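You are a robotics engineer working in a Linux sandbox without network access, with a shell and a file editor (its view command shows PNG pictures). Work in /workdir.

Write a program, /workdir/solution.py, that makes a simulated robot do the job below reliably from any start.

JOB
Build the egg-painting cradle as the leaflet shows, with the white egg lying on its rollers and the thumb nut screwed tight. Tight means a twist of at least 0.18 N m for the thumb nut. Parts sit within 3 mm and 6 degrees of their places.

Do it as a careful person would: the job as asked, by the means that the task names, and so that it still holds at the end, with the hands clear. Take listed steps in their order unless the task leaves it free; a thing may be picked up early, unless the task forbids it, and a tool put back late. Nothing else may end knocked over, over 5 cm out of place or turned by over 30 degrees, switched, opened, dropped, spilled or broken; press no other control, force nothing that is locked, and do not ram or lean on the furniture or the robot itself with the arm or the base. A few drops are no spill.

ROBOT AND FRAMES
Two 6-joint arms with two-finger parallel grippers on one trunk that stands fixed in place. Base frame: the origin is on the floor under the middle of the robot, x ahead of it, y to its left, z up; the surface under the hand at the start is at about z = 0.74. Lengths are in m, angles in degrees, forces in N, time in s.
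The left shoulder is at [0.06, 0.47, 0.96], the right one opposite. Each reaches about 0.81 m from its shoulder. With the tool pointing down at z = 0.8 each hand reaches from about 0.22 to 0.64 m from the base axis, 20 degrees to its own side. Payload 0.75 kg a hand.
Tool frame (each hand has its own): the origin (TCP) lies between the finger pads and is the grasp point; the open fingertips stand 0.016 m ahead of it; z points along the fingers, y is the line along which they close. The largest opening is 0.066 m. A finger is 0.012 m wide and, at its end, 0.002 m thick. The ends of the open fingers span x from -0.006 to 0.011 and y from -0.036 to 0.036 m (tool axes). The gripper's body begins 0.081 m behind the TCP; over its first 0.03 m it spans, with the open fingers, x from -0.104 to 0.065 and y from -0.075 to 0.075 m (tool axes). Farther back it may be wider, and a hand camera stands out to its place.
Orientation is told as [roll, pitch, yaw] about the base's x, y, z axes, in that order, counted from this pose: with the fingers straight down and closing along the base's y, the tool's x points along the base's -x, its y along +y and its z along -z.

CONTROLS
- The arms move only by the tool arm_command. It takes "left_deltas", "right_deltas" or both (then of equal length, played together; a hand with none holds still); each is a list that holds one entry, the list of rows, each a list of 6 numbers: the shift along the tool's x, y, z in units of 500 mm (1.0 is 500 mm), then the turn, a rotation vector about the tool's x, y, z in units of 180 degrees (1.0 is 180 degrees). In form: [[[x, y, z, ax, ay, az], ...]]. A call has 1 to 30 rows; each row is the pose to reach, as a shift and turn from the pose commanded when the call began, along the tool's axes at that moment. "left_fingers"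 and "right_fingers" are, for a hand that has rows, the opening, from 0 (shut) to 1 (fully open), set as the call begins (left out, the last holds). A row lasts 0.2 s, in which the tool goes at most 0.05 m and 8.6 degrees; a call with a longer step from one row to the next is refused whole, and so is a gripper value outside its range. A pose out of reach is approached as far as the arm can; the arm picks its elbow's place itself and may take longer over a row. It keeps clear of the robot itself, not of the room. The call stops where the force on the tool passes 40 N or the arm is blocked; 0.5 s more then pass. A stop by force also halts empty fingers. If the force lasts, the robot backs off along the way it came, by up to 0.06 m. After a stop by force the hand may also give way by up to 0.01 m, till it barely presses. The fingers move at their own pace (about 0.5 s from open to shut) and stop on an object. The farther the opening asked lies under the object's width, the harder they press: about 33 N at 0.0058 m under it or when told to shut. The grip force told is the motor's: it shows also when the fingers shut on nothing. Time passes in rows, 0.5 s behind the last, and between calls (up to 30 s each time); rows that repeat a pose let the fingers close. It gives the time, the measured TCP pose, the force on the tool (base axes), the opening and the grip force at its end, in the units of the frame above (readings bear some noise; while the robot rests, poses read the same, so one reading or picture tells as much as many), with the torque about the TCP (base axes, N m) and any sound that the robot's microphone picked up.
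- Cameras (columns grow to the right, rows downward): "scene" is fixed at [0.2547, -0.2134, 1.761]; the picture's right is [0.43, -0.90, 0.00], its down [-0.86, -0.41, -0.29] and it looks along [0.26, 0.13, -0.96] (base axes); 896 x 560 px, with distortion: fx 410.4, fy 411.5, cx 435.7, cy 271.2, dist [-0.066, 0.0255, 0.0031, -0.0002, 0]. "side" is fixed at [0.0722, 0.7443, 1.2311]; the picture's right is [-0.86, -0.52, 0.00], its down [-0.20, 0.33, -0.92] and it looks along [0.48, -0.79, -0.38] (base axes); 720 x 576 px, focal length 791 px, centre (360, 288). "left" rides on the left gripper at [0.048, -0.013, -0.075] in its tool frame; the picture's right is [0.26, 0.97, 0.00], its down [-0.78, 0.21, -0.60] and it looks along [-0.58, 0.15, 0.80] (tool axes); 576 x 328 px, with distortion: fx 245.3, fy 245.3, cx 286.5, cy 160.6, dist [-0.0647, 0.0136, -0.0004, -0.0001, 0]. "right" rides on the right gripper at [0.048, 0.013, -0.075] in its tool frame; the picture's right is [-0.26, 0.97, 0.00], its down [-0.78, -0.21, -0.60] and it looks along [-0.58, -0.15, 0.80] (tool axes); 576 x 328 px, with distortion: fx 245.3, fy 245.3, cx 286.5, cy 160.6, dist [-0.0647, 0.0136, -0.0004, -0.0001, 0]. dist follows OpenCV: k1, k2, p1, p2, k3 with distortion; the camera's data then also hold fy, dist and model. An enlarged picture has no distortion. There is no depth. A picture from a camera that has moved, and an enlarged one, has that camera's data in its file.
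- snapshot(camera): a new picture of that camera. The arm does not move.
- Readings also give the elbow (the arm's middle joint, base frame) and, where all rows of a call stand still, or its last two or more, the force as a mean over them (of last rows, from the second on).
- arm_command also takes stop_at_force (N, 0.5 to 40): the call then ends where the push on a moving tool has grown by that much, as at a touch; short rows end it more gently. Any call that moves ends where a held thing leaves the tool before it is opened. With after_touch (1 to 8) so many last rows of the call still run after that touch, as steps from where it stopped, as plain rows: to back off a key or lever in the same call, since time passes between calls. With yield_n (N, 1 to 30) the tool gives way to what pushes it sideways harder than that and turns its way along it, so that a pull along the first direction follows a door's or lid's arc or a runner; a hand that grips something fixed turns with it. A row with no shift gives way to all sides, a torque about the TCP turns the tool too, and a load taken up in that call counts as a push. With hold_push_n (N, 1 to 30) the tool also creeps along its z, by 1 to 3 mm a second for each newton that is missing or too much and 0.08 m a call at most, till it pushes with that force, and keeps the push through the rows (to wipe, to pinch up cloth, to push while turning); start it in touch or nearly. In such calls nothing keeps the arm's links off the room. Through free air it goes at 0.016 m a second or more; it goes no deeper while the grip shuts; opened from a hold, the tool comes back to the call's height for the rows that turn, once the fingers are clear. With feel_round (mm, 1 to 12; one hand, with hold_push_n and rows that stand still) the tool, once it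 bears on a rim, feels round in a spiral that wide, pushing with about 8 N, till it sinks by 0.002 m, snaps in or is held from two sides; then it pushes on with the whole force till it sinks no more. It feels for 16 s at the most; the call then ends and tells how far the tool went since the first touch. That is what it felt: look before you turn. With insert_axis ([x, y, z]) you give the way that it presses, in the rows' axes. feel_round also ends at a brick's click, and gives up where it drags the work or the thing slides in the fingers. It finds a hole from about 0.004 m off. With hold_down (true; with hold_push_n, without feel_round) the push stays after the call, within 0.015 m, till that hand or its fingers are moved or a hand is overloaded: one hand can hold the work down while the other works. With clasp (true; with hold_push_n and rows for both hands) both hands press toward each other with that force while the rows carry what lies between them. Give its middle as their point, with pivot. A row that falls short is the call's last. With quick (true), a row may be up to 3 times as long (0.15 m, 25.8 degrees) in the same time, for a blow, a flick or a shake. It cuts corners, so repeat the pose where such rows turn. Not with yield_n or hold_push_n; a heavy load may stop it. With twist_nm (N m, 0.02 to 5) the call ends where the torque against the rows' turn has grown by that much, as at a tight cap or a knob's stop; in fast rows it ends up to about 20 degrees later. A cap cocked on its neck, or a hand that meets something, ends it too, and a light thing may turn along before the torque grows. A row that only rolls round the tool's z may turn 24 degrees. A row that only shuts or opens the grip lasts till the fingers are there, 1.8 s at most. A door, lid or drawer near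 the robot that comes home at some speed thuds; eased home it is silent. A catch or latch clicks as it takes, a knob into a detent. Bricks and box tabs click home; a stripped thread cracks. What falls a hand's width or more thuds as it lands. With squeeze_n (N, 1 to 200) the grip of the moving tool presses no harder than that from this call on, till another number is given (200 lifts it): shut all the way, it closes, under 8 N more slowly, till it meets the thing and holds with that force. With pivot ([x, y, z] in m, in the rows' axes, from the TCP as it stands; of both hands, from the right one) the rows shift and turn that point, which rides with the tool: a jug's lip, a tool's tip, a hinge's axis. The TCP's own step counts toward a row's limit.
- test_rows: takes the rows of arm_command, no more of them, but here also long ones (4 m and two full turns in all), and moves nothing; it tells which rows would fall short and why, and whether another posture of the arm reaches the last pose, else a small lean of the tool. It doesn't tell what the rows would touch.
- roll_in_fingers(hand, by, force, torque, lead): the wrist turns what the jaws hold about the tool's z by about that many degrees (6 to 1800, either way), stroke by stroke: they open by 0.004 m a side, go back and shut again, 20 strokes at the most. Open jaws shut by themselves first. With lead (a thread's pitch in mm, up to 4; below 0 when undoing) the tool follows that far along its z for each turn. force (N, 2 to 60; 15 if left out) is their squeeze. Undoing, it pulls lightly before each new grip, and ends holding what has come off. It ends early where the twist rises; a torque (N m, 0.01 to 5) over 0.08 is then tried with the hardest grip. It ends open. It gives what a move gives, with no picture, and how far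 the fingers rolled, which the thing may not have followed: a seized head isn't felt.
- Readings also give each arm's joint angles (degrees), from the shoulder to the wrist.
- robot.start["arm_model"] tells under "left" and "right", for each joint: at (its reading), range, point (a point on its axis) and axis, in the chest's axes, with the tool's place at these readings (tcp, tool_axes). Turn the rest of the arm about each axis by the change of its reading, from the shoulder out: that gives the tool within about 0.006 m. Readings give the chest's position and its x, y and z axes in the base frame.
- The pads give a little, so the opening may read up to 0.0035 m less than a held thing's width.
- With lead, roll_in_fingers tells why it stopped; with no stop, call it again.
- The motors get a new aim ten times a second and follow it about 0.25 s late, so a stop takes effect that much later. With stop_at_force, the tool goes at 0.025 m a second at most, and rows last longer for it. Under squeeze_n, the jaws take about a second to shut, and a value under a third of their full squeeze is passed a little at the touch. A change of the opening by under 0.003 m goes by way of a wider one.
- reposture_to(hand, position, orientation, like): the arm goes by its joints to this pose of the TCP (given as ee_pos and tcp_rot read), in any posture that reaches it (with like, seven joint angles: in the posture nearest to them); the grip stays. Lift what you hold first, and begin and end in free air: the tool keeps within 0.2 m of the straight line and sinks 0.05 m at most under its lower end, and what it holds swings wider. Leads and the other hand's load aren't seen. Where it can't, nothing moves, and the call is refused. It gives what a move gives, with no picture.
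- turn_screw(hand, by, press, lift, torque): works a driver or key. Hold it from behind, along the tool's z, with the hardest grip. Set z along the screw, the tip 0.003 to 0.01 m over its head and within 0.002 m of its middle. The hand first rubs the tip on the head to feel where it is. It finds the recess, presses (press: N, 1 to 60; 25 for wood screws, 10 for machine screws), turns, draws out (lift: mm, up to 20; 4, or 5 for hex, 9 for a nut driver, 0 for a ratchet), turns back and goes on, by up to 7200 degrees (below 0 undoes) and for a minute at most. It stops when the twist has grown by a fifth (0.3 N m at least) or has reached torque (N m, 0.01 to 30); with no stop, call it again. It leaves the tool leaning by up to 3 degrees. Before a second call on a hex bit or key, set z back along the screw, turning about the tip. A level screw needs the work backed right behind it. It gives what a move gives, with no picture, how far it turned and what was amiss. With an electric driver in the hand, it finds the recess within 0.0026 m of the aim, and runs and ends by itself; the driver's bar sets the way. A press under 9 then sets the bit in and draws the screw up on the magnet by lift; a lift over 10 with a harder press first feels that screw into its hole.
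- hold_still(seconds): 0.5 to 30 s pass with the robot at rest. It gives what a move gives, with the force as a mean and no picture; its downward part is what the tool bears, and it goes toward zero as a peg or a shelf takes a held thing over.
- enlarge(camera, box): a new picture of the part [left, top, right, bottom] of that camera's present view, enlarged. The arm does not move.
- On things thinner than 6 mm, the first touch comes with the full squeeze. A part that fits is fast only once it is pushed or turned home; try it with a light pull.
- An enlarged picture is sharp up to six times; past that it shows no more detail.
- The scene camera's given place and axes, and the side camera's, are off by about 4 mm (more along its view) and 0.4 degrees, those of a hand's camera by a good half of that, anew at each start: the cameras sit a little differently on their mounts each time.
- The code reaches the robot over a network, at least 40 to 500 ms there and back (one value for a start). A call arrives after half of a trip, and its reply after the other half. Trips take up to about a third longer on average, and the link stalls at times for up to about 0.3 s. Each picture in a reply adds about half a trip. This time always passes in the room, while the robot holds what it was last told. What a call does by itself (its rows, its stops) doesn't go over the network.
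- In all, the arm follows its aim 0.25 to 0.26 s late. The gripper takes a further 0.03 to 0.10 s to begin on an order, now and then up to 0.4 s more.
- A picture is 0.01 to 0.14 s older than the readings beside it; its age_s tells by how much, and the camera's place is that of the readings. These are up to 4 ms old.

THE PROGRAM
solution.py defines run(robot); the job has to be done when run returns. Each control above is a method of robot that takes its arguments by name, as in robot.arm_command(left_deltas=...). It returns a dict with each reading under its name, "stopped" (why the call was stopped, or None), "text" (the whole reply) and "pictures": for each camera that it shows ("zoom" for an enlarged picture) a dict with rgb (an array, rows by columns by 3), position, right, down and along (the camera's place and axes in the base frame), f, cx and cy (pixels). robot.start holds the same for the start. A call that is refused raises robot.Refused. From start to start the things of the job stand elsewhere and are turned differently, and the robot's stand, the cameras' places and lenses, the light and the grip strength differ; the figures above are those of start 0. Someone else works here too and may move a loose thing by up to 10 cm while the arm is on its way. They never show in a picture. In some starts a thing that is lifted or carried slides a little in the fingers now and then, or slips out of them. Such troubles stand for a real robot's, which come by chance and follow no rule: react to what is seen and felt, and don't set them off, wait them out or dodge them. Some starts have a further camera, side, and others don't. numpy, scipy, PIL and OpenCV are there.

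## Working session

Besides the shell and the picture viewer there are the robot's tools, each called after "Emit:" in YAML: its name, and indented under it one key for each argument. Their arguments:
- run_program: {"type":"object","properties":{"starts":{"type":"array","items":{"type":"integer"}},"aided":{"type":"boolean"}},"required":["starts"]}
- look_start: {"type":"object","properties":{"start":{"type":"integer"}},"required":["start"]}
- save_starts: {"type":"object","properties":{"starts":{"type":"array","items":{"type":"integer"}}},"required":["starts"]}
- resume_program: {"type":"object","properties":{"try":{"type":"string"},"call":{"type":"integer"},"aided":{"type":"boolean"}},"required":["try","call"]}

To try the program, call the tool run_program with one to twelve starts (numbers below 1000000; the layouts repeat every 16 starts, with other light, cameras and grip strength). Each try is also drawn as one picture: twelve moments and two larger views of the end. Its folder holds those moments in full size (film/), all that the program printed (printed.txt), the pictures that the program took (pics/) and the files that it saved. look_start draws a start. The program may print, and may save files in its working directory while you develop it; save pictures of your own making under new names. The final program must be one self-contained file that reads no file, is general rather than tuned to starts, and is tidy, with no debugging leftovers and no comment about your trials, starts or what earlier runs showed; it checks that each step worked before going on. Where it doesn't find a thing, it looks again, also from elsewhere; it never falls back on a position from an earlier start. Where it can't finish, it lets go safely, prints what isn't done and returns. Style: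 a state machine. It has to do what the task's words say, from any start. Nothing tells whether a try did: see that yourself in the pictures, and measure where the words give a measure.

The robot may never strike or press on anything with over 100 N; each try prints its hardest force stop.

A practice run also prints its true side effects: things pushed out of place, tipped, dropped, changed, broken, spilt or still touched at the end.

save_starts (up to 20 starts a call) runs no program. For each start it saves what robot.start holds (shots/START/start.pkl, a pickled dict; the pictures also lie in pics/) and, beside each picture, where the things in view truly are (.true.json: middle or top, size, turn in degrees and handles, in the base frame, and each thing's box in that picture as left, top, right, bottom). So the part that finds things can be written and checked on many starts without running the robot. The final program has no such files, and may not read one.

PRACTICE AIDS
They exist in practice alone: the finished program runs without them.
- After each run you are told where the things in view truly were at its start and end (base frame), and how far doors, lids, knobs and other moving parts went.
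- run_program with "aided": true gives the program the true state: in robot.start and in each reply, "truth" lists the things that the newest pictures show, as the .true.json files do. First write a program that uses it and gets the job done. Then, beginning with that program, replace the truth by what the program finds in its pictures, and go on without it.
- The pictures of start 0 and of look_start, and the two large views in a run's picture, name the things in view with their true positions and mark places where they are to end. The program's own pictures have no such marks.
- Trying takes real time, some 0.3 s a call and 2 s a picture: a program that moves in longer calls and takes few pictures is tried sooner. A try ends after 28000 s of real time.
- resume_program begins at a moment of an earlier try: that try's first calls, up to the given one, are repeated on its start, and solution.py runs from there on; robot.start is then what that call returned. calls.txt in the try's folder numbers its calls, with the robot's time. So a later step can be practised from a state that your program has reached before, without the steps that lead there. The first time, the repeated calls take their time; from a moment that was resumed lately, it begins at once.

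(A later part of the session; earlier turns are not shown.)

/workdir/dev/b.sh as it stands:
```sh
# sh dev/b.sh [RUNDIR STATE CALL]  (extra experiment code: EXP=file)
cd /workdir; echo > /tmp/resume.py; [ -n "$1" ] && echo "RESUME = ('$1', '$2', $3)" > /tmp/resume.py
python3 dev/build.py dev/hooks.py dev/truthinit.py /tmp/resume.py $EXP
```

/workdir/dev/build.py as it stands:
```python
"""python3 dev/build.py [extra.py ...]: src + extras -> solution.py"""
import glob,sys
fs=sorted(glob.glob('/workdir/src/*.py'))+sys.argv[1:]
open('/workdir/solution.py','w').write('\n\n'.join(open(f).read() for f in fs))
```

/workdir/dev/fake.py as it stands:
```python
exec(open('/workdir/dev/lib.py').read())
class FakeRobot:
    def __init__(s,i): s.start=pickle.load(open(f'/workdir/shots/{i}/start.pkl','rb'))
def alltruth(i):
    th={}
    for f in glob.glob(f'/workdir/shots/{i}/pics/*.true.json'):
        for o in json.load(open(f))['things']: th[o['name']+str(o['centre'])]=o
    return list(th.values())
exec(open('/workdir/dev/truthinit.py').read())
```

```bash
cd /workdir && cat src/10* src/20* 
```

```text
# ---------------------------------------------------------------- geometry

MM = 0.001
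X, Y, Z = np.eye(3)


def unit(v):
    return v / np.maximum(np.linalg.norm(v, axis=-1, keepdims=True), 1e-12)


def pose(position=(0, 0, 0), axes=np.eye(3)):
    """A 4 x 4 matrix. Like the functions that follow, it also takes stacks."""
    T = np.zeros(np.broadcast_shapes(np.shape(position)[:-1], axes.shape[:-2]) + (4, 4))
    T[..., :3, :3], T[..., :3, 3], T[..., 3, 3] = axes, position, 1
    return T


def shift(x=0.0, y=0.0, z=0.0):
    return pose(np.stack(np.broadcast_arrays(x, y, z), -1))


def turn(axis, degrees):
    a, K = np.radians(degrees)[..., None, None], np.cross(np.eye(3), axis)
    return pose(axes=np.eye(3) + np.sin(a) * K + (1 - np.cos(a)) * (K @ K))


def inverse(T):
    return np.linalg.inv(T)


def apply(T, points):
    return np.asarray(points) @ T[:3, :3].T + T[:3, 3]


def nudged(T, step):
    """T shifted by step[:3] and turned about its own origin by step[3:] (base axes)."""
    step = np.array(step, float)
    return pose(T[..., :3, 3] + step[..., :3], Rotation.from_rotvec(step[..., 3:]).as_matrix() @ T[..., :3, :3])


def difference(A, B):
    """The step for which nudged(B, step) is A."""
    rotation = Rotation.from_matrix(A[..., :3, :3] @ B[..., :3, :3].swapaxes(-1, -2))
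    return np.concatenate([A[..., :3, 3] - B[..., :3, 3], rotation.as_rotvec()], -1)


def angle_between(a, b):
    return float(np.degrees(np.arccos(np.clip(unit(a) @ unit(b), -1, 1))))


def heading(v):
    return float(np.degrees(np.arctan2(v[1], v[0])))


def spread(mm, degrees, axes=np.eye(3)):
    """Square root of a pose's covariance, from deviations along and about the given axes."""
    deviations = np.r_[np.ones(3) * mm * MM, np.radians(np.ones(3) * degrees)]
    return np.kron(np.eye(2), axes) * deviations


def sliding(mm, degrees):
    """The spread of a thing that stands level."""
    return spread((mm, mm, 0), (0, 0, degrees))


class Solid:
    """A convex piece of one material, less its convex holes. Corners are given in mm."""

    CREASE = np.cos(np.radians(35))

    def __init__(self, corners, material, holes=()):
        self.material, self.holes = MATERIALS.index(material), holes
        corners = np.asarray(corners, float) * MM
        hull = ConvexHull(corners)
        self.corners = corners[hull.vertices]
        self.centre = (corners.min(0) + corners.max(0)) / 2
        self.radius = np.linalg.norm(corners - self.centre, axis=1).max()
        _, first, plane_of = np.unique(hull.equations.round(5) + 0.0, axis=0,
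                                       return_index=True, return_inverse=True)
        self.normals, self.offsets = hull.equations[first, :3], hull.equations[first, 3]
        points, tangents, faces = [], [], []
        for facet, triangle in enumerate(hull.simplices):
            for k, other in enumerate(hull.neighbors[facet]):
                if plane_of[facet] < plane_of[other]:
                    a, b = corners[np.delete(triangle, k)]
                    n = max(1, round(np.linalg.norm(b - a) / MM))
                    points.append(a + np.outer((np.arange(n) + 0.5) / n, b - a))
                    tangents.append(np.tile((b - a) / n, (n, 1)))
                    faces.append(np.tile([plane_of[facet], plane_of[other]], (n, 1)))
        self.points, self.tangents, self.faces = map(np.vstack, (points, tangents, faces))
        self.sharp = np.prod(self.normals[self.faces], axis=1).sum(1) < self.CREASE
        smooth = np.zeros((len(first),) * 2, bool)
        smooth[tuple(self.faces[~self.sharp].T)] = True
        self.patches = connected_components(smooth, directed=False)[1]

    def edges(self, eye):
        """Points and tangents of the creases and outlines that face the eye."""
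        facing = (self.normals @ eye + self.offsets > 0)[self.faces].sum(1)
        chosen = [(self, (facing == 1) | (facing == 2) & self.sharp)]
        chosen += [(hole, hole.sharp) for hole in self.holes]
        return (np.vstack([s.points[m] for s, m in chosen]),
                np.vstack([s.tangents[m] for s, m in chosen]))

    def span(self, eye, rays):
        """Where rays enter and leave the hull, and through which planes."""
        slope = rays @ self.normals.T + 1e-15
        reach = -(self.normals @ eye + self.offsets) / slope
        enter, leave = np.where(slope < 0, reach, -np.inf), np.where(slope > 0, reach, np.inf)
        return enter.max(1), leave.min(1), enter.argmax(1), leave.argmin(1)

    def cast(self, eye, rays):
        """Distance, material, smooth patch and normal at which each ray meets the solid."""
        near, far, plane, _ = self.span(eye, rays)
        material = np.full(len(rays), self.material)
        patch, normal = self.patches[plane], self.normals[plane]
        for k, hole in enumerate(self.holes):
            enter, leave, _, plane = hole.span(eye, rays)
            m = (enter <= near + 1e-7) & (near < leave)
            near[m], material[m], normal[m] = leave[m], hole.material, -hole.normals[plane[m]]
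            patch[m] = 30 * (k + 1) + hole.patches[plane[m]]
        return np.where((near < far - 1e-7) & (near > 0), near, np.inf), material, patch, normal

    def distance(self, points):
        """A lower bound of the distance to the hull; below zero inside."""
        return (points @ self.normals.T + self.offsets).max(-1)


def prism(outline, low, high, axis=2):
    return np.vstack([np.insert(np.asarray(outline, float), axis, end, axis=1) for end in (low, high)])


def box(x, y, z):
    return np.array(list(itertools.product(x, y, z)), float)


def circle(radius, x=0.0, y=0.0, sides=28):
    a = np.arange(sides) * 2 * np.pi / sides
    return np.c_[x + radius * np.cos(a), y + radius * np.sin(a)]


class Body:
    """A rigid thing: its solids and where it is believed to be."""

    def __init__(self, name, solids, T=np.eye(4)):
        self.name, self.solids, self.T = name, solids, T
        points = np.vstack([s.corners for s in solids] + [s.points for s in solids])
        self.cloud = points[np.unique(np.round(points / (3 * MM)), axis=0, return_index=True)[1]]
        self.middle, self.half = (points.max(0) + points.min(0)) / 2, np.ptp(points, axis=0) / 2
        self.radius = np.linalg.norm(points - self.middle, axis=1).max()

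    @property
    def position(self):
        return self.T[:3, 3]

    def at(self, T):
        twin = copy.copy(self)
        twin.T = T
        return twin

    def telling(self, doubt):
        """The part of a spread of its pose that makes a difference."""
        return doubt

    def distance(self, other, most):
        """How near the other's edges come to this body, if nearer than most."""
        T = inverse(self.T) @ other.T
        if (np.abs(apply(T, other.middle) - self.middle) > self.half + other.radius + most).any():
            return most
        points = apply(T, other.cloud)
        points = points[(np.abs(points - self.middle) < self.half + most).all(1)]
        return min(s.distance(points).min(initial=most) for s in self.solids) if len(points) else most


def gap(these, those, most=10 * MM):
    """The least distance between two sets of bodies, if less than most."""
    for a, b in itertools.product(these, those):
        most = b.distance(a, a.distance(b, most))
    return most


def cast(bodies, eye, rays):
    """Distance, material, patch number and normal of the first surface on each unit ray."""
    n = len(rays)
    near, normal = np.full(n, np.inf), np.tile(Z, (n, 1))
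    material, patch = np.full(n, MATERIALS.index("wood")), np.full(n, -1)
    count = itertools.count(step=100)
    for body in bodies:
        R = body.T[:3, :3]
        own_eye, own_rays = (eye - body.position) @ R, rays @ R
        for solid, number in zip(body.solids, count):
            to = solid.centre - own_eye
            close = np.flatnonzero(to @ to - (own_rays @ to) ** 2 < solid.radius ** 2)
            if len(close):
                t, m, p, v = solid.cast(own_eye, own_rays[close])
                first = t < near[close]
                i = close[first]
                near[i], material[i], patch[i], normal[i] = t[first], m[first], number + p[first], v[first] @ R.T
    return near, material, patch, normal
# ---------------------------------------------------------------- the kit's shapes (mm)
# Board and base: origin on the table, x from the slots toward the post, z up.
# Loose parts: origin in their middle, x along their length.

BOARD_TOP, BASE_TOP, POST_TOP, STUD_TOP = 6, 26, 126, 144
SLOT_X, SLOT_Y, POST_X, NOTCH_X = -15, 50, 32, 17
PLATE_SHOULDER, PLATE_TOP, NOTCH_FLOOR = -17, 29, 17
GUIDE_HOLE_X, FINGERTIP = 10, 17
NUT_HOME, THREAD, PITCH = POST_TOP + 17, 5.9, 1.0


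def rod(radius, start, end, material):
    return Solid(prism(circle(radius), start, end, axis=0), material)


def board_shape():
    rails = [Solid(box((15, 103), (y - 4, y + 4), (BOARD_TOP, 28)), "wood",
                   [Solid(prism([(x - 3, 20), (x + 3, 20), (x + 6, 28), (x - 6, 28)], y - 4, y + 4, axis=1), "wood")
                    for x in (33, 85)]) for y in (-140, -240)]
    return [Solid(box((-120, 120), (-280, 280), (0, BOARD_TOP - 0.005)), "wood"),
            Solid(box((-120, 120), (-280, 280), (BOARD_TOP - 0.005, BOARD_TOP)), "teal"),
            Solid(box((22, 78), (141, 229), (BOARD_TOP, 19.5)), "wood"),
            Solid(box((-82, -38), (157, 213), (BOARD_TOP, 15.5)), "wood",
                  [Solid(box((-74, -46), (165, 205), (7, 15.5)), "wood")])] + rails


def leaflet_shape():
    """Its origin is the middle of its foot."""
    return [Solid(prism([(0, 0), (135, 265), (137, 264), (2, 0)], -210, 210, axis=1), "paper")]


def base_shape():
    slots = [Solid(box((SLOT_X - 20.35, SLOT_X + 20.35), (y - 4.33, y + 4.33), (12, BASE_TOP)), "slot")
             for y in (-SLOT_Y, SLOT_Y)]
    tenon = np.vstack([box((-6, 6), (-6, 6), (POST_TOP, 134.5)), box((-5, 5), (-5, 5), (135.5,))]) + POST_X * X
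    stud = np.vstack([prism(circle(3, sides=16), 135.5, 143), prism(circle(2, sides=16), 143, STUD_TOP)]) + POST_X * X
    return [Solid(box((-70, 55), (-90, 90), (BOARD_TOP, BASE_TOP)), "wood", slots),
            Solid(box((POST_X - 15, POST_X + 15), (-11, 11), (BASE_TOP, POST_TOP)), "wood"),
            Solid(tenon, "wood"), Solid(stud, "steel")]


def plate_shape():
    outlines = [[(-32, PLATE_SHOULDER), (32, PLATE_SHOULDER), (32, NOTCH_FLOOR), (-32, NOTCH_FLOOR)],
                [(s * x, z) for s in (-1, 1) for x, z in ((13.7, NOTCH_FLOOR), (13.7, 26.6), (11.3, PLATE_TOP))]]
    outlines += [[(s * x, z) for x, z in ((20.3, NOTCH_FLOOR), (32, NOTCH_FLOOR), (32, PLATE_TOP),
                                          (22.7, PLATE_TOP), (20.3, 26.6))] for s in (-1, 1)]
    return ([Solid(prism(outline, -4, 4, axis=1), "blue") for outline in outlines]
            + [Solid(box((-20, 20), (-4, 4), (-29, PLATE_SHOULDER)), "wood")])


def roller_shape(knob):
    solids = [rod(3, -57, 57, "steel")]
    for s in (-1, 1):
        solids += [rod(11, 11 * s, 17 * s, "black"), rod(6, 57 * s, 61 * s, "steel")]
    if knob:
        solids.append(Solid(np.vstack([prism(circle(11), 63, 74, axis=0), prism(circle(9), 61, 76, axis=0)]), "red"))
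    return solids


def egg_shape():
    angles = np.linspace(0.08, np.pi - 0.08, 18)
    return [Solid(np.vstack([np.insert(circle(np.sin(a) * (22 - 1.7 * np.cos(a))), 0, 29 * np.cos(a), axis=1)
                             for a in angles]), "white")]


def guide_shape():
    outline = np.vstack([circle(r, x, s * (12 - r)) for r, x in ((11, -39), (5, 45)) for s in (-1, 1)])
    square = box((-6.3, 6.3), (-6.3, 6.3), (-5, 5)) + GUIDE_HOLE_X * X
    return [Solid(prism(outline, -5, 5), "orange", [Solid(square, "slot"), Solid(prism(circle(5, -37), -5, 5), "slot")])]


def nut_shape():
    return [Solid(prism(circle(radius), *ends), "brass", [Solid(prism(circle(3.3, sides=16), *ends), "bore")])
            for radius, ends in ((14, (-3, 7)), (8, (-7, -3)))]


def deck_shape():
    """The plate on which the arms stand, in the robot's axes."""
    return [Solid(box((-200, 195), (-600, 600), (700, 830)), "unsure")]


def fence_shape():
    """The room on either side of the deck, which the cameras hardly see and where there may be walls."""
    return [Solid(box((-200, 1200), (600 * s, 900 * s), (700, 1700)), "unsure") for s in (-1, 1)]


def finger_shape():
    """In the tool's axes, with y counted outward from the pad."""
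    sections = (((-3, 8), 3, FINGERTIP), ((-8, 12), 7, 0), ((-22, 23), 24, -38), ((-27, 29), 27, -50), ((-22, 22), 27, -80))
    return [Solid(np.vstack([box(x, (0, y), (z,)) for x, y, z in sections]), "unsure")]


def palm_shape(camera):
    boxes = (((-33, 30), (-76, 76), (-103, -78)), ((-113, -65), (-22, 22), (-138, -96)),
             ((-70, 0), (-22, 22), (-140, -108)), ((-26, 26), (-30, 30), (-225, -103)))
    lens = apply(camera, box((-10, 10), (-10, 10), (-19, -1)) * MM) / MM
    return [Solid(box(*b), "unsure") for b in boxes] + [Solid(lens, "unsure")]
```

```bash
cd /workdir && cat src/30* src/40*; cat dev/hooks.py dev/truthinit.py; cat dev/l.sh dev/s.sh
```

```text
# ---------------------------------------------------------------- fitting shapes to pictures

def tone(rgb):
    """Two hue figures and a brightness, in units of their usual scatter. Light cancels in differences."""
    mix = np.array([[7, 0, -7], [-5, 10, -5], [0.9, 0.9, 0.9]], np.float32)
    return np.log(np.asarray(rgb, np.float32) + 12) @ mix.T


TONES = tone(list(COLOURS.values()))


def sample(image, uv):
    """Bilinear values at an (a, b, 2) array of pixel places."""
    return cv2.remap(image, np.ascontiguousarray(uv, np.float32), None, cv2.INTER_LINEAR,
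                     borderMode=cv2.BORDER_REPLICATE)


def camera_pose(picture):
    axes = np.array([picture["right"], picture["down"], picture["along"]]).T
    return pose(picture["position"], Rotation.from_matrix(axes).as_matrix())


class View:
    """An enlarged picture (these have no distortion) and where its camera is believed to be."""

    def __init__(self, picture, T):
        self.T, self.f = T, picture["f"]
        self.centre = np.array([picture["cx"], picture["cy"]]) - 0.5
        self.rgb = cv2.GaussianBlur(picture["rgb"].astype(np.float32), (0, 0), 0.7)
        self.tones = tone(self.rgb)
        self.size = np.array(self.rgb.shape[1::-1])

    @property
    def eye(self):
        return self.T[:3, 3]

    def project(self, points):
        p = (points - self.eye) @ self.T[:3, :3]
        return self.f * p[..., :2] / np.maximum(p[..., 2:], 1e-4) + self.centre

    def shows(self, uv, margin=4):
        return ((uv > margin) & (uv < self.size - 1 - margin)).all(-1)

    def rays(self, uv):
        return unit(np.c_[(uv - self.centre) / self.f, np.ones(len(uv))]) @ self.T[:3, :3].T


class Edges:
    """The edge points of some bodies that a view should show, with the colour step expected at each."""

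    def __init__(self, view, bodies, others, spacing=4.0):
        self.view, self.bodies = view, bodies
        points, tangents, owner = [], [], []
        for k, body in enumerate(bodies):
            for solid in body.solids:
                p, t = solid.edges(apply(inverse(body.T), view.eye))
                points.append(apply(body.T, p))
                tangents.append(t @ body.T[:3, :3].T)
                owner.append(np.full(len(p), k))
        points, tangents, owner = map(np.concatenate, (points, tangents, owner))
        uv = view.project(points)
        along = view.project(points + tangents) - uv
        run = np.cumsum(np.minimum(np.linalg.norm(along, axis=1), spacing) * view.shows(uv)) // spacing
        i = np.flatnonzero(np.diff(run, prepend=0) > 0)
        scene = list(bodies) + list(others)
        across = unit(along[:, ::-1] * [1, -1])
        offsets = np.array([-0.1, 0.1, -2.0, 2.0])[:, None, None]
        hits = cast(scene, view.eye, view.rays((uv[i] + offsets * across[i]).reshape(-1, 2)))
        near, material, patch = (h.reshape(4, -1) for h in hits[:3])
        normal = hits[3].reshape(4, -1, 3)
        beyond = near[:2] - np.linalg.norm(points[i] - view.eye, axis=1)
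        visible = (beyond.max(0) > -0.5 * MM) & (beyond.min(0) < 0.5 * MM) & (beyond.min(0) > -6 * MM)
        alone = (patch[:2] == patch[2:]).all(0)
        differs = (material[0] != material[1]) | ((normal[0] * normal[1]).sum(1) < Solid.CREASE)
        keep = visible & alone & differs & (material != MATERIALS.index("unsure")).all(0)
        i = i[keep]
        self.points, self.uv, self.across, self.owner = points[i], uv[i], across[i], owner[i]
        self.step = TONES[material[1, keep]] - TONES[material[0, keep]]
        self.contrast = np.linalg.norm(self.step, axis=1)

    def likeness(self, step, i=slice(None)):
        """From 0 to 1: how well colour steps of shape (points, n, 3) agree with the expected ones."""
        contrast = self.contrast[i, None]
        along = np.einsum("pnc,pc->pn", step, unit(self.step[i]))
        size = np.sqrt(np.einsum("pnc,pnc->pn", step, step)) + 1e-6
        border = np.clip(along / (0.6 * contrast + 1e-6), 0, 1) * np.clip(2.5 * along / size - 1.2, 0, 1)
        fold = 0.4 * np.clip(np.abs(step[..., 2]) / 0.6, 0, 1) * np.clip(2 * np.abs(step[..., 2]) / size - 0.5, 0, 1)
        return np.where(contrast > 0.5, border, fold)

    def match(self, reach):
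        """For each point, how far across the picture's edge lies (pixels), and how well it matches."""
        s = np.arange(-reach - 2, reach + 2.01, 0.5)
        line = self.uv[:, None] + s[:, None] * self.across[:, None]
        aside = self.across[:, None, ::-1] * [1, -1]
        rgb = sum(sample(self.view.rgb, line + k * aside) for k in (-1.2, 0, 1.2)) / 3
        tones = tone(rgb)
        like = self.likeness(tones[:, 8:] - tones[:, :-8])
        slope = np.linalg.norm(rgb[:, 5:-1] - rgb[:, 1:-5], axis=2)
        before, here, after = slope[:, :-2], slope[:, 1:-1], slope[:, 2:]
        like *= (here >= before) & (here > after) & (here > 5)
        best = np.arange(len(like)), (like * np.sqrt(here) * np.exp(-(s[4:-4] / reach) ** 2)).argmax(1)
        fine = 0.25 * (after - before)[best] / np.maximum((2 * here - before - after)[best], 1e-3)
        return s[4:-4][best[1]] + np.clip(fine, -0.25, 0.25), like[best]

    def flow(self, unknowns):
        """How the points move in the picture with the unknowns' scaled steps: (points, 2, 6 n)."""
        R = self.view.T[:3, :3]
        p = (self.points - self.view.eye) @ R
        by_point = (R.T[:2] - p[:, :2, None] / p[:, 2:, None] * R[:, 2]) * self.view.f / p[:, 2:, None]
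        columns = []
        for u in unknowns:
            sign = np.array([b in u.riders for b in self.bodies], float)[self.owner] - (self.view in u.riders)
            arm = (self.points - u.T[:3, 3])[:, None]
            columns.append(sign[:, None, None] * np.concatenate([by_point, np.cross(arm, by_point)], 2) @ u.spread)
        return np.concatenate(columns, 2)


class Unknown:
    """A pose to be fitted, how far it may be off, and the bodies and views that move with it."""

    def __init__(self, T, spread_, riders):
        self.T, self.start, self.spread, self.riders = T, T, spread_, riders
        self.x = np.zeros(6)

    def set(self, scaled_step):
        self.x = scaled_step
        self.put(nudged(self.start, self.spread @ scaled_step))

    def put(self, T):
        change = T @ inverse(self.T)
        for rider in self.riders:
            rider.T = change @ rider.T
        self.T = T


class Fit:
    """Moves the unknowns till the bodies' edges lie on those in the views."""

    PIXEL_NOISE = 0.8

    def __init__(self, views, unknowns, bodies, others=(), search=True):
        self.views, self.unknowns, self.bodies, self.others = views, unknowns, bodies, others
        self.x = np.concatenate([unknown.x for unknown in unknowns])
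        self.covariance = np.eye(len(self.x))
        self.found = dict.fromkeys(bodies, 0)
        self.expected = dict.fromkeys(bodies, 0)
        if search:
            self.search()
        for reach in (5, 3, 2):
            self.refine(reach)

    def edges(self):
        every = [Edges(view, self.bodies, self.others) for view in self.views]
        return [e for e in every if len(e.uv)]

    def move(self, step):
        self.x = self.x + step
        for unknown, x in zip(self.unknowns, self.x.reshape(-1, 6)):
            unknown.set(x)

    def search(self, tries=700):
        """Random search from coarse to fine, for a start from which refining can't go astray."""
        random = np.random.default_rng(0)
        sets = []
        for e in self.edges():
            flow = e.flow(self.unknowns).astype(np.float32)
            i = random.permutation(np.flatnonzero((e.contrast > 0.5) & flow.any((1, 2))))[:260]
            if len(i):
                sets.append((e, i, flow[i]))
        if not sets:
            return
        x = random.normal(size=(2 * tries, len(self.x)))
        x[0], scatter = 0, 0.45
        for _ in range(5):
            score = -0.5 * ((x + self.x) ** 2).sum(1)
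            for e, i, flow in sets:
                width = np.clip(0.6 * scatter * np.linalg.norm(np.einsum("pc,pcx->px", e.across[i], flow), axis=1), 1.5, 9)
                uv = (flow @ x.T.astype(np.float32)).transpose(0, 2, 1) + e.uv[i, None].astype(np.float32)
                half = (e.across[i] * width[:, None])[:, None].astype(np.float32)
                score += 0.5 * e.likeness(sample(e.view.tones, uv + half) - sample(e.view.tones, uv - half), i).sum(0)
            best = x[np.argsort(-score)[:14]]
            x = np.vstack([best, best[random.integers(14, size=tries)] + 0.7 * scatter * random.normal(size=(tries, len(self.x)))])
            scatter *= 0.5
        self.move(best[0])

    def refine(self, reach):
        sets = self.edges()
        if not sets:
            return
        J = np.vstack([np.einsum("pc,pcx->px", e.across, e.flow(self.unknowns)) for e in sets])
        offset, like = np.hstack([e.match(reach) for e in sets])
        step = np.zeros(len(self.x))
        for scale in np.geomspace(reach, 0.5, 6):
            weight = like / (1 + ((offset - J @ step) / scale) ** 2) ** 2 / self.PIXEL_NOISE ** 2
            self.covariance = np.linalg.inv(J.T * weight @ J + np.eye(len(step)))
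            step = self.covariance @ (J.T @ (weight * offset) - self.x)
        self.move(step)
        owner, clear = np.concatenate([e.owner for e in sets]), np.concatenate([e.contrast for e in sets]) > 0.5
        hit = clear & (like > 0.3) & (np.abs(offset - J @ step) < 1.0)
        for k, body in enumerate(self.bodies):
            self.found[body], self.expected[body] = int(hit[owner == k].sum()), int(clear[owner == k].sum())

    def share(self, *bodies):
        """The part of these bodies' expected edge points that was found; few points count for less."""
        bodies = bodies or self.bodies
        return sum(self.found[b] for b in bodies) / (sum(self.expected[b] for b in bodies) + 5)

    def uncertainty(self, unknown):
        k = 6 * self.unknowns.index(unknown)
        return unknown.spread @ self.covariance[k:k + 6, k:k + 6] @ unknown.spread.T
# ---------------------------------------------------------------- an arm's kinematics (degrees)

JOINT_AXES = np.array([Z, Y, Y, Z, Y, Z])
ELBOW_SET, UPPER_ARM, FOREARM, HAND = 0.05955, 0.3, 0.3, 0.1997
LINKS = shift([0, ELBOW_SET, 0, 0, 0, 0], 0, [0, UPPER_ARM, FOREARM, 0, 0, HAND])


def chain(q):
    """The frames at the links' ends, counted from the shoulder. The last is the tool's."""
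    frames = [np.eye(4)]
    for axis, angle, link in zip(JOINT_AXES, np.moveaxis(q, -1, 0), LINKS):
        frames.append(frames[-1] @ turn(axis, angle) @ link)
    return np.stack(frames[1:], -3)


def forward(q):
    return chain(q)[..., -1, :, :]


def jacobian(q):
    """For each joint, the tool's step for one radian."""
    frames = chain(q)
    axes = np.einsum("...jab,jb->...ja", frames[..., :3, :3], JOINT_AXES)
    arms = frames[..., -1:, :3, 3] - (frames @ inverse(LINKS))[..., :3, 3]
    return np.concatenate([np.cross(axes, arms), axes], -1)


def levers(q):
    """The lever that a weight at the tool has on each joint."""
    return -jacobian(q)[..., 2]


def backward(T):
    """The joints for a tool pose, elbow up. Out of reach, the arm is stretched."""
    wrist = T[..., :3, 3] - HAND * T[..., :3, 2]
    upper, lean = np.hypot(ELBOW_SET, UPPER_ARM), np.arctan2(ELBOW_SET, UPPER_ARM)
    bend = np.arccos(np.clip(((wrist ** 2).sum(-1) - upper ** 2 - FOREARM ** 2) / (2 * upper * FOREARM), -1, 1))
    x, y, z = np.moveaxis(wrist, -1, 0)
    rise = np.arctan2(FOREARM * np.sin(bend), upper + FOREARM * np.cos(bend))
    waist, shoulder, elbow = np.degrees([np.arctan2(y, x), np.arctan2(np.hypot(x, y), z) - rise - lean, bend + lean])
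    M = turn(Y, -shoulder - elbow) @ turn(Z, -waist) @ T
    hand = np.degrees([np.arctan2(M[..., 1, 2], M[..., 0, 2]), np.arccos(np.clip(M[..., 2, 2], -1, 1)),
                       np.arctan2(M[..., 2, 1], -M[..., 2, 0])])
    return np.stack([waist, shoulder, elbow, *hand], -1)


class Calibration:
    """Where an arm's tool and camera truly are at given joint readings, learnt from that camera's views."""

    STAND, LENS, MISFIT = spread(7, 0.5), spread(2, 0.25), spread(0.4, 0.08)
    ZEROS, SAG = np.array([0.7, 0.5, 0.5, 3.0, 2.0, 3.0]), np.array([0, 0.4, 0.5, 0.6, 0.6, 0])

    def __init__(self, shoulder, camera):
        self.nominal = shoulder, camera
        self.sightings = []
        self.x, self.covariance = np.zeros(24), np.eye(24)
        self.set(self.x)

    def set(self, x):
        stand, lens, zeros, sag = x.reshape(4, 6)
        self.shoulder, self.camera = nudged(self.nominal[0], self.STAND @ stand), nudged(self.nominal[1], self.LENS @ lens)
        self.zeros, self.sag = self.ZEROS * zeros, self.SAG * sag

    def tool(self, q):
        return self.shoulder @ forward(q + self.zeros + self.sag * levers(q))

    def joints(self, T):
        q = backward(inverse(self.shoulder) @ T) - self.zeros
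        return q - self.sag * levers(q)

    def slopes(self, q):
        """The camera's pose, and how it changes with each unknown figure."""
        poses = []
        for change in np.eye(25, 24) * 0.01:
            self.set(self.x + change)
            poses.append(self.tool(q) @ self.camera)
        return poses[-1], np.stack([difference(T, poses[-1]) for T in poses[:-1]], -1) / 0.01

    def doubt(self, q):
        """The spread of the camera's pose."""
        shoulder, (_, J) = self.shoulder, self.slopes(q)
        self.shoulder = shoulder
        return np.linalg.cholesky(J @ self.covariance @ J.T + 4 * self.MISFIT ** 2)

    def learn(self, q, seen, covariance):
        self.sightings.append((q, seen, inverse(np.linalg.cholesky(covariance + self.MISFIT ** 2))))
        qs, poses, scales = map(np.array, zip(*self.sightings))
        crowd = np.exp(-(np.linalg.norm(qs - qs[:, None], axis=2) / 15) ** 2).sum(1)
        for k in range(3):
            T, J = self.slopes(qs)
            J, miss = scales @ J, np.einsum("nab,nb->na", scales, difference(poses, T))
            weight = 1 / crowd / (1 + (k > 0) * (miss ** 2).sum(1) / 30)
            self.covariance = inverse(np.einsum("n,nai,naj->ij", weight, J, J) + np.eye(24))
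            self.x = self.x + self.covariance @ (np.einsum("n,nai,na->i", weight, J, miss) - self.x)
        self.set(self.x)
        self.anchor(q, seen)

    def anchor(self, q, seen):
        """Takes up what the model misses at this posture."""
        self.shoulder = seen @ inverse(self.tool(q) @ self.camera) @ self.shoulder
# ---- development hooks
import pickle, time, os
np.set_printoptions(precision=2, suppress=True, linewidth=200)
class Rec:
    def __init__(s, robot):
        s.r, s.start, s.Refused, s.n, s.log, s.t = robot, robot.start, robot.Refused, 0, [], 0
        s.truth = {}
    def __getattr__(s, name):
        if name.startswith('__'): raise AttributeError(name)
        def call(**kw):
            r = getattr(s.r, name)(**kw); s.n += 1; s.t = r.get('t', s.t)
            s.log.append((s.n, name, kw, {k: v for k, v in r.items() if k != 'pictures'}))
            if r.get('truth'): s.truth = r['truth']
            if r.get('stopped'): LOG('STOPPED', r['stopped'])
            for k in r:
                if 'sound' in k or 'heard' in k: LOG('SOUND', k, r[k])
            return r
        return call
    def __reduce__(s): return (getrec, ())
def getrec(): return REC
REC = None
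_logf = open('log.txt', 'w')
def LOG(*a):
    print(REC.n, '%.0f' % REC.t, *a, file=_logf, flush=True)
def dd(A, B):
    d = difference(A, B); return np.r_[d[:3] * 1e3, np.degrees(d[3:])]
LOOKS = []
def savefit(fit, tag=''):
    LOOKS.append((REC.n, tag, [(v.number, v.T) for v in fit.views], [(b.name, b.T) for b in fit.bodies], [(b.name, b.T) for b in fit.others]))
_vinit = View.__init__
def vinit(self, picture, T): _vinit(self, picture, T); self.number = picture.setdefault('number', REC.n)
View.__init__ = vinit
_look = Bench.look
def look(self, arm, part=None, *a, **kw):
    B, P, T = self.base.T, part and part.T, arm.T
    fit = _look(self, arm, part, *a, **kw)
    LOG('look', arm.side, 'hand', dd(arm.T, T), 'board %.2f base %.2f' % (fit.share(self.board), fit.share(self.base)), dd(self.base.T, B)[[0, 1, 5]],
        *([part.name, '%.2f' % fit.share(part), dd(part.T, P)] if part else []))
    savefit(fit, arm.side)
    return fit
Bench.look = look
MOVES = []
_follow = Arm.follow
def follow(self, path, *a, **kw):
    q0 = self.q
    _follow(self, path, *a, **kw)
    MOVES.append((REC.n, self.side, q0, np.array(path), self.q, self.ordered, self.reply.get(self.side + '_ft_force'), self.reply.get(self.side + '_torque')))
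    LOG('move', self.side, 'dq', self.q - path[-1], 'err', dd(forward(self.q), forward(path[-1]))[:3], 'F', self.reply[self.side + '_ft_force'], 'w %.1f' % (self.width * 1e3))
Arm.follow = follow
def dump():
    pickle.dump((REC.log, LOOKS, MOVES), open('log.pkl', 'wb'))
def truth_of(name, near):
    c = [o for o in REC.truth if name in o['name']]
    return min(c, key=lambda o: np.linalg.norm(np.array(o['centre']) - near)) if c else None
def state_of(B):
    bench, parts = B.bench, B.parts
    return dict(watcher=bench.watcher and bench.watcher.side, scene=bench.scene, board=bench.board.T, base=bench.base.T, leaflet=bench.leaflet.T, parts=[(p.T, p.variants, B.setbacks[p]) for p in parts],
                known=[parts.index(p) for p in bench.known], seated=[parts.index(p) for p in bench.seated],
                arms=[dict(ordered=a.ordered, opening=a.opening, model=dict(vars(a.model)), q=a.q, width=a.width, held=a.held and parts.index(a.held)) for a in bench.arms],
                plain={k: v for k, v in vars(B).items() if isinstance(v, (int, float, np.ndarray, np.number))}, part=parts.index(B.part), arm=B.arms.index(B.arm),
                origin=B.origin and tuple(B.origin), place=B.place and tuple(B.place), plan=B.plan and (B.arms.index(B.plan.arm), tuple(B.plan.grip), B.plan.pick, tuple(B.plan.place)))
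def restore(B, s):
    bench, parts = B.bench, B.parts
    bench.scene, bench.board.T, bench.base.T, bench.leaflet.T = s['scene'], s['board'], s['base'], s['leaflet']
    bench.watcher = {a.side: a for a in bench.arms}.get(s['watcher'])
    for p, t in zip(parts, s['parts']): p.T, p.variants, B.setbacks[p] = t
    bench.known[:] = [parts[i] for i in s['known']]; bench.seated[:] = [parts[i] for i in s['seated']]
    for a, d in zip(bench.arms, s['arms']):
        d = dict(d); vars(a.model).update(d.pop('model')); vars(a).update(d); a.held = None if a.held is None else parts[a.held]
    vars(B).update(s['plain']); B.part, B.arm = parts[s['part']], B.arms[s['arm']]
    B.origin, B.place = (s[k] and Place(*s[k]) for k in ('origin', 'place')); p = s['plan']
    B.plan = p and Plan(0, B.arms[p[0]], Grip(*p[1]), p[2], Place(*p[3]))
def _wrap(name):
    f = getattr(Builder, name)
    def state(B):
        if name in ('choose', 'steady', 'tighten', 'recover', 'enter', 'approach', 'inspect', 'survey', 'carry'):
            pickle.dump(state_of(B), open('%s%d.pkl' % (name, REC.n + REC.first), 'wb'))
        LOG('STATE', name, B.part.name, 'cpu %.0f wall %.0f' % (time.process_time(), time.time() - T0))
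        try: nxt = f(B)
        except (Trouble, REC.Refused) as t: LOG('TROUBLE', t); raise
        if name == 'think': LOG('plan', '%.2f' % B.plan.cost, B.plan.arm.side, B.plan.arm.model.joints(B.plan.pick).round(), 'w %.0f' % (B.plan.grip.width * 1e3), B.plan.grip.T[:3, 2], (B.plan.place.T[:3, 3] * 1e3).round())
        if name == 'survey': LOG('found', (B.bench.base.position * 1e3).round(1), *[(p.name, (p.position * 1e3).round().tolist()) for p in B.bench.known if p not in B.bench.seated])
        if name == 'steady': LOG('screwing', B.arm.side, B.hold[:3, 2], B.arm.q.round(), B.other.reply[B.other.side + '_ft_force'])
        if name == 'inspect': LOG('final', *['%s %.1f' % (p.off(B.seat(p).T)[0] * 1e3, p.off(B.seat(p).T)[1]) for p in B.parts])
        return nxt
    setattr(Builder, name, state)
for _n in 'survey calibrate choose look_around locate think approach grip carry enter lower release steady tighten inspect recover let_go leave'.split(): _wrap(_n)
_see = Builder.see
def see(B, *a, **kw):
    fit = _see(B, *a, **kw); o = truth_of(B.part.name.split()[-1], B.part.position); e = B.part.off(B.seat(B.part).T)
    LOG('off', e[0] * 1e3, '%.1f' % e[1], 'w %.1f' % (B.arm.width * 1e3), *(['vs truth', (B.part.position - truth_pose(o)[:3, 3]) * 1e3, round(heading(B.part.T[:3, 0]) - o['yaw'])] if o else []))
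    return fit
Builder.see = see
_stroke = Builder.stroke
def stroke(B, *a):
    t = _stroke(B, *a); o = truth_of('nut', B.part.position)
    LOG('stroke', B.turned, np.array(t), 'drift', (B.part.T - B.origin.T)[:3, 3] * 1e3, '%.1f' % heading(B.bench.base.T[:3, 0]), *([o['centre'], o['yaw']] if o else []))
    return t
Builder.stroke = stroke
_fingers = Arm.set_fingers
def set_fingers(a, w):
    _fingers(a, w)
    if not w: LOG('shut', '%.1f' % (a.width * 1e3), a.reply[a.side + '_grip_force'], 'err', LAST[0][:3])
Arm.set_fingers = set_fingers
_settle, LAST, T0 = Arm.settle, [None], time.time()
def settle(a, T, *r):
    out = _settle(a, T, *r); LAST[0] = dd(a.T, T); return out
Arm.settle = settle
RESUME = None
def run(robot):
    global REC
    REC = robot = Rec(robot); REC.first = 0; now = robot.start
    if RESUME: robot.start = pickle.load(open('/workdir/runs/%s/start.pkl' % RESUME[0], 'rb')); REC.first = RESUME[2]
    pickle.dump(robot.start, open('start.pkl', 'wb'))
    B = Builder(robot)
    if RESUME:
        restore(B, pickle.load(open('/workdir/runs/%s/%s%d.pkl' % RESUME, 'rb')))
        for a in B.arms: a.reply = now
        def first(): del B.survey; return getattr(B, RESUME[1])
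        B.survey = first
    if 'tweak' in globals(): tweak(B)
    try: B.run()
    finally: dump()
_refit = Bench.refit
def refit(s, views, bodies, poses, *a):
    r = _refit(s, views, bodies, poses, *a)
    if 1 < len(poses) < 9 and bodies[0] in s.known: LOG('refit', bodies[0].name, *['%.2f/%.0f/%.1f' % (sh, bodies[0].off(T)[1], T[2, 3] * 1e3) for sh, T in r])
    return r
Bench.refit = refit
def truth_pose(o):
    n=o['name'];T=pose(o['centre'])@turn(Z,o['yaw']+(0 if 'roller' in n or 'egg' in n else 90))
    if n=='project board': T[2,3]=0.74
    if n=='cradle base': T=T@shift(0.0075);T[2,3]=0.74
    if n=='drive roller': T=T@shift(-0.0075)
    return T
def truthinit(bench,parts,things):
    P={p.name:p for p in parts}; P['wooden egg']=P['egg']; pl=[parts[0],parts[1]]
    for o in sorted(things,key=lambda o:o['centre'][1]):
        n=o['name']
        if n=='cradle base': bench.base.T=truth_pose(o); bench.base.T[:2,3]=bench.base.T[:2,3].round(2); bench.board.T=bench.base.T; bench.leaflet.T=bench.base.T@shift(0.165)
        p=pl.pop(0) if n=='bearing plate' else P.get(n)
        if p: p.T=truth_pose(o); bench.known.append(p)
# dev/l.sh RUN|dir [grep -v pattern]
d=$1; [ -d "$d" ] || d=$(ls -d /workdir/runs/${1/_/_start}* | tail -1)
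grep -vE "${2:- move }" $d/log.txt | sed "s/  */ /g; s/\[ /[/g; s/ \]/]/g; s/hand \[[^]]*\]//; s/'size': [^]]*\], //; s/'name': //; s/-0\. /0 /g; s/\.0,/,/g" | cut -c1-${W:-190}
# dev/s.sh RUN FROM TO [drop pattern]
W=250 bash /workdir/dev/l.sh $1 "${4:- move | look | STATE (choose|grip|carry|approach|think)}" | awk -v a=$2 -v b=$3 '$1>=a && $1<=b {$2=""; print}' | sed 's/board //; s/cpu.*wall/w/; s/vs truth/vs/; s/dq \[[^]]*\] //; s/  */ /g; s/\([0-9]\.[0-9]\)[0-9]\+\( \|\]\)/\1\2/g' | cut -c1-${W:-150}
```

```bash
cd /workdir && export OPENBLAS_NUM_THREADS=1 && sh dev/b.sh && (timeout 560 python3 dev/sim.py 12 > /tmp/sim12.txt 2>&1 & timeout 560 python3 dev/sim.py 15 > /tmp/sim15.txt 2>&1; wait); tail -15 /tmp/sim12.txt; tail -15 /tmp/sim15.txt
```

```text
plain roller: it isn't to be found
plain roller: it isn't to be found
plain roller: it isn't to be found
plain roller: it isn't to be found
plain roller: it isn't to be found
plain roller: it isn't to be found
plain roller: it isn't to be found
plain roller: it isn't to be found
plain roller: it isn't to be found
plain roller: it isn't to be found
Not done: the plain roller isn't in its place; the drive roller isn't in its place; the egg isn't in its place; the pen guide isn't in its place; the thumb nut isn't in its place; the thumb nut isn't tight
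[([-0.0, 0.0, 0.0], 0), ([-0.0, -0.0, 0.0], 0), ([-154.0, -233.0, -52.0], 79), ([-25.0, -333.0, -52.0], 110), ([-257.0, 58.0, -67.0], 44), ([-77.0, -160.0, -120.0], 0), ([-136.0, -108.0, -136.0], 0)]
Done: the cradle is built and its nut took 0.25 N m.
[([-0.0, 0.0, 0.0], 0), ([-0.0, -0.0, 0.0], 0), ([-0.0, 0.0, 0.0], 0), ([0.0, 0.0, 0.0], 0), ([0.0, -0.0, 0.0], 0), ([0.0, 0.0, 0.0], 0), ([0.0, 0.0, -6.0], 0)]
```

```bash
cd /workdir && cat dev/sim.py; head -5 /tmp/sim12.txt; ls /tmp/sim* 
```

```text
"""python3 dev/sim.py START [python statement run on the world W]: crude kinematic stand-in, to catch slips in the logic"""
exec(open('/workdir/dev/fake.py').read())
import os
N=int(sys.argv[1]); D='/tmp/sim%d'%N+os.environ.get('TAG',''); os.makedirs(D,exist_ok=True); os.chdir(D)
exec(open('/workdir/dev/hooks.py').read())
class Sim:
    class Refused(Exception): pass
    def __init__(s):
        s.start=FakeRobot(N).start; s.arms={k:Arm(s,k) for k in('left','right')}; s.b=Bench(s,list(s.arms.values())); s.parts=kit()
        th=alltruth(N)
        if os.path.exists(f'/workdir/runs/018_start{N+16}'): th=pickle.load(open(f'/workdir/runs/018_start{N+16}/start.pkl','rb'))['truth']
        truthinit(s.b,s.parts,th); s.b.leaflet.T=shift(.02)@s.b.leaflet.T; s.turned=0; s.t=0
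        s.seats=[(p.name.split()[-1],s.b.base.T@p.seat) for p in s.parts]
    def seat(s,p):
        for n,T in s.seats:
            if p.name.endswith(n) and np.linalg.norm((p.T-T)[:2,3])<.003: return T
    def arm_command(s,**kw):
        side='left' if 'left_deltas' in kw else 'right'; a=s.arms[side]; rows=np.array(kw[side+'_deltas'][0])*np.repeat([.5,np.pi],3)
        P=nudged(np.eye(4),np.vstack([np.zeros(6),rows])); d=difference(P[1:],P[:-1])
        assert np.linalg.norm(d[:,:3],axis=1).max()<.05 and np.degrees(np.linalg.norm(d[:,3:],axis=1).max())<8.6,'long row'
        o=kw[side+'_fingers']*.066
        if o==0 and not a.held:
            pts=np.mgrid[-4:10:2,-a.width*500:a.width*500:.25,-5:17:2].reshape(3,-1).T*MM
            for p in s.parts:
                m=np.min([x.distance(apply(inverse(p.T)@a.T,pts)) for x in p.solids],0)<0
                if m.any(): a.held=p; a.w=np.ptp(pts[m,1])-.001
        if o>0 and a.held:
            T=s.seat(a.held)
            if T is not None and a.held.position[2]>T[2,3]: a.held.T=pose(T[:3,3],a.held.T[:3,:3])
            a.held=None
        a.width=a.w if a.held else o
        before=a.T; q=a.ordered=backward(forward(a.ordered)@P[-1])
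        for _ in range(3): q=a.ordered-friction(q)[0]
        a.q=q; tq=[0,0,0]; p=a.held
        if p:
            T=s.seat(p)
            if 'nut' in p.name and T is not None and p.position[2]<T[2,3]+1e-5:
                s.turned-=dd(a.T,before)[5]; p.T=shift(z=-max(0,min(s.turned,2124))/360e3)@T; tq=[0,0,.25*(s.turned>2124)]
            else:
                p.T=a.T@inverse(before)@p.T; T=s.seat(p)
                dz=T[2,3]-p.T[2,3] if T is not None else TABLE-apply(p.T,p.cloud)[:,2].min()
                if dz>0: p.T=shift(z=dz)@p.T; a.q=a.model.joints(shift(z=dz)@a.T)
        g=gap(a.bodies(a.T,a.width+.002),s.b.obstacles(p)+s.b.hands(a))
        if g<-.001: LOG('SIM touches %.1f'%(g*1e3))
        return s.hold_still(.5+.2*len(rows),tq)
    def hold_still(s,seconds,tq=[0,0,0]):
        s.t+=seconds; r=dict(stopped=None,t=s.t,text='')
        for k,a in s.arms.items():
            r.update({k+'_width':a.width,k+'_joint angles':np.insert(a.q*a.mirror,2,0),k+'_ee_pos':a.T[:3,3],k+'_tcp_rot':Rotation.from_matrix((a.T@DOWN)[:3,:3]).as_euler('xyz',degrees=True),k+'_torque':tq,k+'_ft_force':[0,0,0],k+'_grip_force':0})
        return r
    def enlarge(s,camera,box):
        p=s.start['pictures'][camera]; K=np.array([[p['f'],0,p['cx']],[0,p['fy'],p['cy']],[0,0,1]]); size=np.array([640,400] if camera=='scene' else [448,256])
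        c=cv2.undistortPoints(np.array([[[box[0],box[1]]],[[box[2],box[3]]]],float),K,np.array(p['dist'],float))[:,0]
        f=min(size/(c[1]-c[0])); cx,cy=size/2-f*c.mean(0); pic=dict(rgb=np.zeros((size[1],size[0],3),np.uint8),f=f,cx=cx,cy=cy)
        v=View(dict(pic),s.b.scene if camera=='scene' else s.arms[camera].T@s.arms[camera].model.camera)
        _,m,_,n=cast(s.b.obstacles()+s.b.hands(),v.eye,v.rays(np.indices(size[::-1])[::-1].reshape(2,-1).T))
        pic['rgb']=(np.array(list(COLOURS.values()))[m]*(.75+.25*n@[.3,.2,.93])[:,None]).reshape(pic['rgb'].shape).astype(np.uint8)
        return {'pictures':{'zoom':pic}}
W=Sim()
if len(sys.argv)>2: exec(sys.argv[2])
run(W)
print([(np.round(p.off(W.b.base.T@p.seat)[0]*1e3).tolist(),round(p.off(W.b.base.T@p.seat)[1])) for p in W.parts])
plain roller: it isn't to be found
plain roller: it isn't to be found
plain roller: it isn't to be found
plain roller: it isn't to be found
plain roller: it isn't to be found
/tmp/sim12.txt
/tmp/sim15.txt

/tmp/sim1:
approach135.pkl
approach183.pkl
approach202.pkl
approach221.pkl
approach240.pkl
approach259.pkl
approach278.pkl
approach297.pkl
approach316.pkl
approach38.pkl
approach86.pkl
carry142.pkl
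carry46.pkl
carry96.pkl
choose129.pkl
choose176.pkl
choose197.pkl
choose216.pkl
choose235.pkl
choose254.pkl
choose273.pkl
choose292.pkl
choose311.pkl
choose34.pkl
choose79.pkl
enter105.pkl
enter153.pkl
enter56.pkl
log.pkl
log.txt
recover190.pkl
recover209.pkl
recover228.pkl
recover247.pkl
recover266.pkl
recover285.pkl
recover304.pkl
recover323.pkl
start.pkl
survey0.pkl
survey193.pkl
survey212.pkl
survey231.pkl
survey250.pkl
survey269.pkl
survey288.pkl
survey307.pkl

/tmp/sim12:
approach110.pkl
approach127.pkl
approach132.pkl
approach167.pkl
approach174.pkl
approach199.pkl
approach240.pkl
approach248.pkl
approach289.pkl
approach299.pkl
approach339.pkl
approach345.pkl
approach37.pkl
approach386.pkl
approach390.pkl
approach431.pkl
approach479.pkl
approach53.pkl
approach82.pkl
approach84.pkl
carry120.pkl
carry135.pkl
carry140.pkl
carry176.pkl
carry181.pkl
carry208.pkl
carry248.pkl
carry256.pkl
carry297.pkl
carry309.pkl
carry350.pkl
carry353.pkl
carry394.pkl
carry398.pkl
carry439.pkl
carry44.pkl
carry46.pkl
carry489.pkl
carry63.pkl
carry90.pkl
carry93.pkl
choose100.pkl
choose121.pkl
choose126.pkl
choose157.pkl
choose169.pkl
choose173.pkl
choose213.pkl
choose214.pkl
choose241.pkl
choose247.pkl
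choose278.pkl
choose282.pkl
choose292.pkl
choose307.pkl
choose33.pkl
choose332.pkl
choose338.pkl
choose367.pkl
choose379.pkl
choose384.pkl
choose398.pkl
choose425.pkl
choose427.pkl
choose433.pkl
choose45.pkl
choose458.pkl
choose473.pkl
choose487.pkl
choose524.pkl
choose530.pkl
choose535.pkl
choose540.pkl
choose545.pkl
choose550.pkl
choose555.pkl
choose76.pkl
choose78.pkl
enter101.pkl
enter103.pkl
enter132.pkl
enter146.pkl
enter150.pkl
enter188.pkl
enter191.pkl
enter218.pkl
enter258.pkl
enter268.pkl
enter308.pkl
enter318.pkl
enter359.pkl
enter362.pkl
enter403.pkl
enter410.pkl
enter451.pkl
enter501.pkl
enter53.pkl
enter58.pkl
enter77.pkl
inspect834.pkl
log.pkl
log.txt
recover244.pkl
recover273.pkl
recover304.pkl
recover333.pkl
recover364.pkl
recover393.pkl
recover424.pkl
recover453.pkl
recover484.pkl
recover513.pkl
recover527.pkl
recover530.pkl
recover537.pkl
recover540.pkl
recover547.pkl
recover550.pkl
recover557.pkl
start.pkl
steady433.pkl
steady524.pkl
steady530.pkl
steady535.pkl
steady540.pkl
steady545.pkl
steady550.pkl
steady555.pkl
survey0.pkl
survey244.pkl
survey273.pkl
survey304.pkl
survey333.pkl
survey364.pkl
survey393.pkl
survey424.pkl
survey453.pkl
survey484.pkl
survey527.pkl
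survey530.pkl
survey537.pkl
survey540.pkl
survey547.pkl
survey550.pkl
tighten818.pkl

/tmp/sim15:
approach110.pkl
approach166.pkl
approach219.pkl
approach275.pkl
approach330.pkl
approach383.pkl
approach437.pkl
approach55.pkl
carry120.pkl
carry174.pkl
carry227.pkl
carry284.pkl
carry339.pkl
carry392.pkl
carry445.pkl
carry65.pkl
choose100.pkl
choose157.pkl
choose209.pkl
choose264.pkl
choose321.pkl
choose373.pkl
choose427.pkl
choose47.pkl
choose485.pkl
enter132.pkl
enter185.pkl
enter240.pkl
enter297.pkl
enter350.pkl
enter403.pkl
enter459.pkl
enter77.pkl
inspect828.pkl
log.pkl
log.txt
start.pkl
steady485.pkl
survey0.pkl
tighten794.pkl

/tmp/sim2:
approach134.pkl
approach181.pkl
approach226.pkl
approach270.pkl
approach318.pkl
approach367.pkl
approach37.pkl
approach87.pkl
carry141.pkl
carry188.pkl
carry234.pkl
carry278.pkl
carry326.pkl
carry376.pkl
carry46.pkl
carry95.pkl
choose128.pkl
choose175.pkl
choose220.pkl
choose265.pkl
choose311.pkl
choose33.pkl
choose361.pkl
choose80.pkl
enter104.pkl
enter152.pkl
enter197.pkl
enter245.pkl
enter288.pkl
enter339.pkl
enter388.pkl
enter56.pkl
log.pkl
log.txt
start.pkl
survey0.pkl

/tmp/sim3:
approach112.pkl
approach126.pkl
approach164.pkl
approach174.pkl
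approach218.pkl
approach222.pkl
approach261.pkl
approach307.pkl
approach349.pkl
approach357.pkl
approach361.pkl
approach37.pkl
approach53.pkl
approach85.pkl
carry120.pkl
carry134.pkl
carry173.pkl
carry181.pkl
carry226.pkl
carry230.pkl
carry269.pkl
carry315.pkl
carry368.pkl
carry47.pkl
carry64.pkl
carry92.pkl
choose102.pkl
choose120.pkl
choose154.pkl
choose167.pkl
choose211.pkl
choose212.pkl
choose256.pkl
choose266.pkl
choose300.pkl
choose33.pkl
choose344.pkl
choose398.pkl
choose45.pkl
choose79.pkl
enter100.pkl
enter130.pkl
enter146.pkl
enter187.pkl
enter191.pkl
enter236.pkl
enter242.pkl
enter279.pkl
enter325.pkl
enter379.pkl
enter57.pkl
enter76.pkl
inspect669.pkl
log.pkl
log.txt
start.pkl
steady398.pkl
survey0.pkl
tighten637.pkl

/tmp/sim7:
approach130.pkl
approach179.pkl
approach224.pkl
approach271.pkl
approach316.pkl
approach363.pkl
approach38.pkl
approach84.pkl
carry138.pkl
carry186.pkl
carry233.pkl
carry279.pkl
carry325.pkl
carry372.pkl
carry46.pkl
carry93.pkl
choose124.pkl
choose173.pkl
choose218.pkl
choose265.pkl
choose310.pkl
choose34.pkl
choose357.pkl
choose407.pkl
choose77.pkl
enter102.pkl
enter151.pkl
enter196.pkl
enter243.pkl
enter290.pkl
enter335.pkl
enter384.pkl
enter56.pkl
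inspect718.pkl
log.pkl
log.txt
start.pkl
steady407.pkl
survey0.pkl
tighten686.pkl
```

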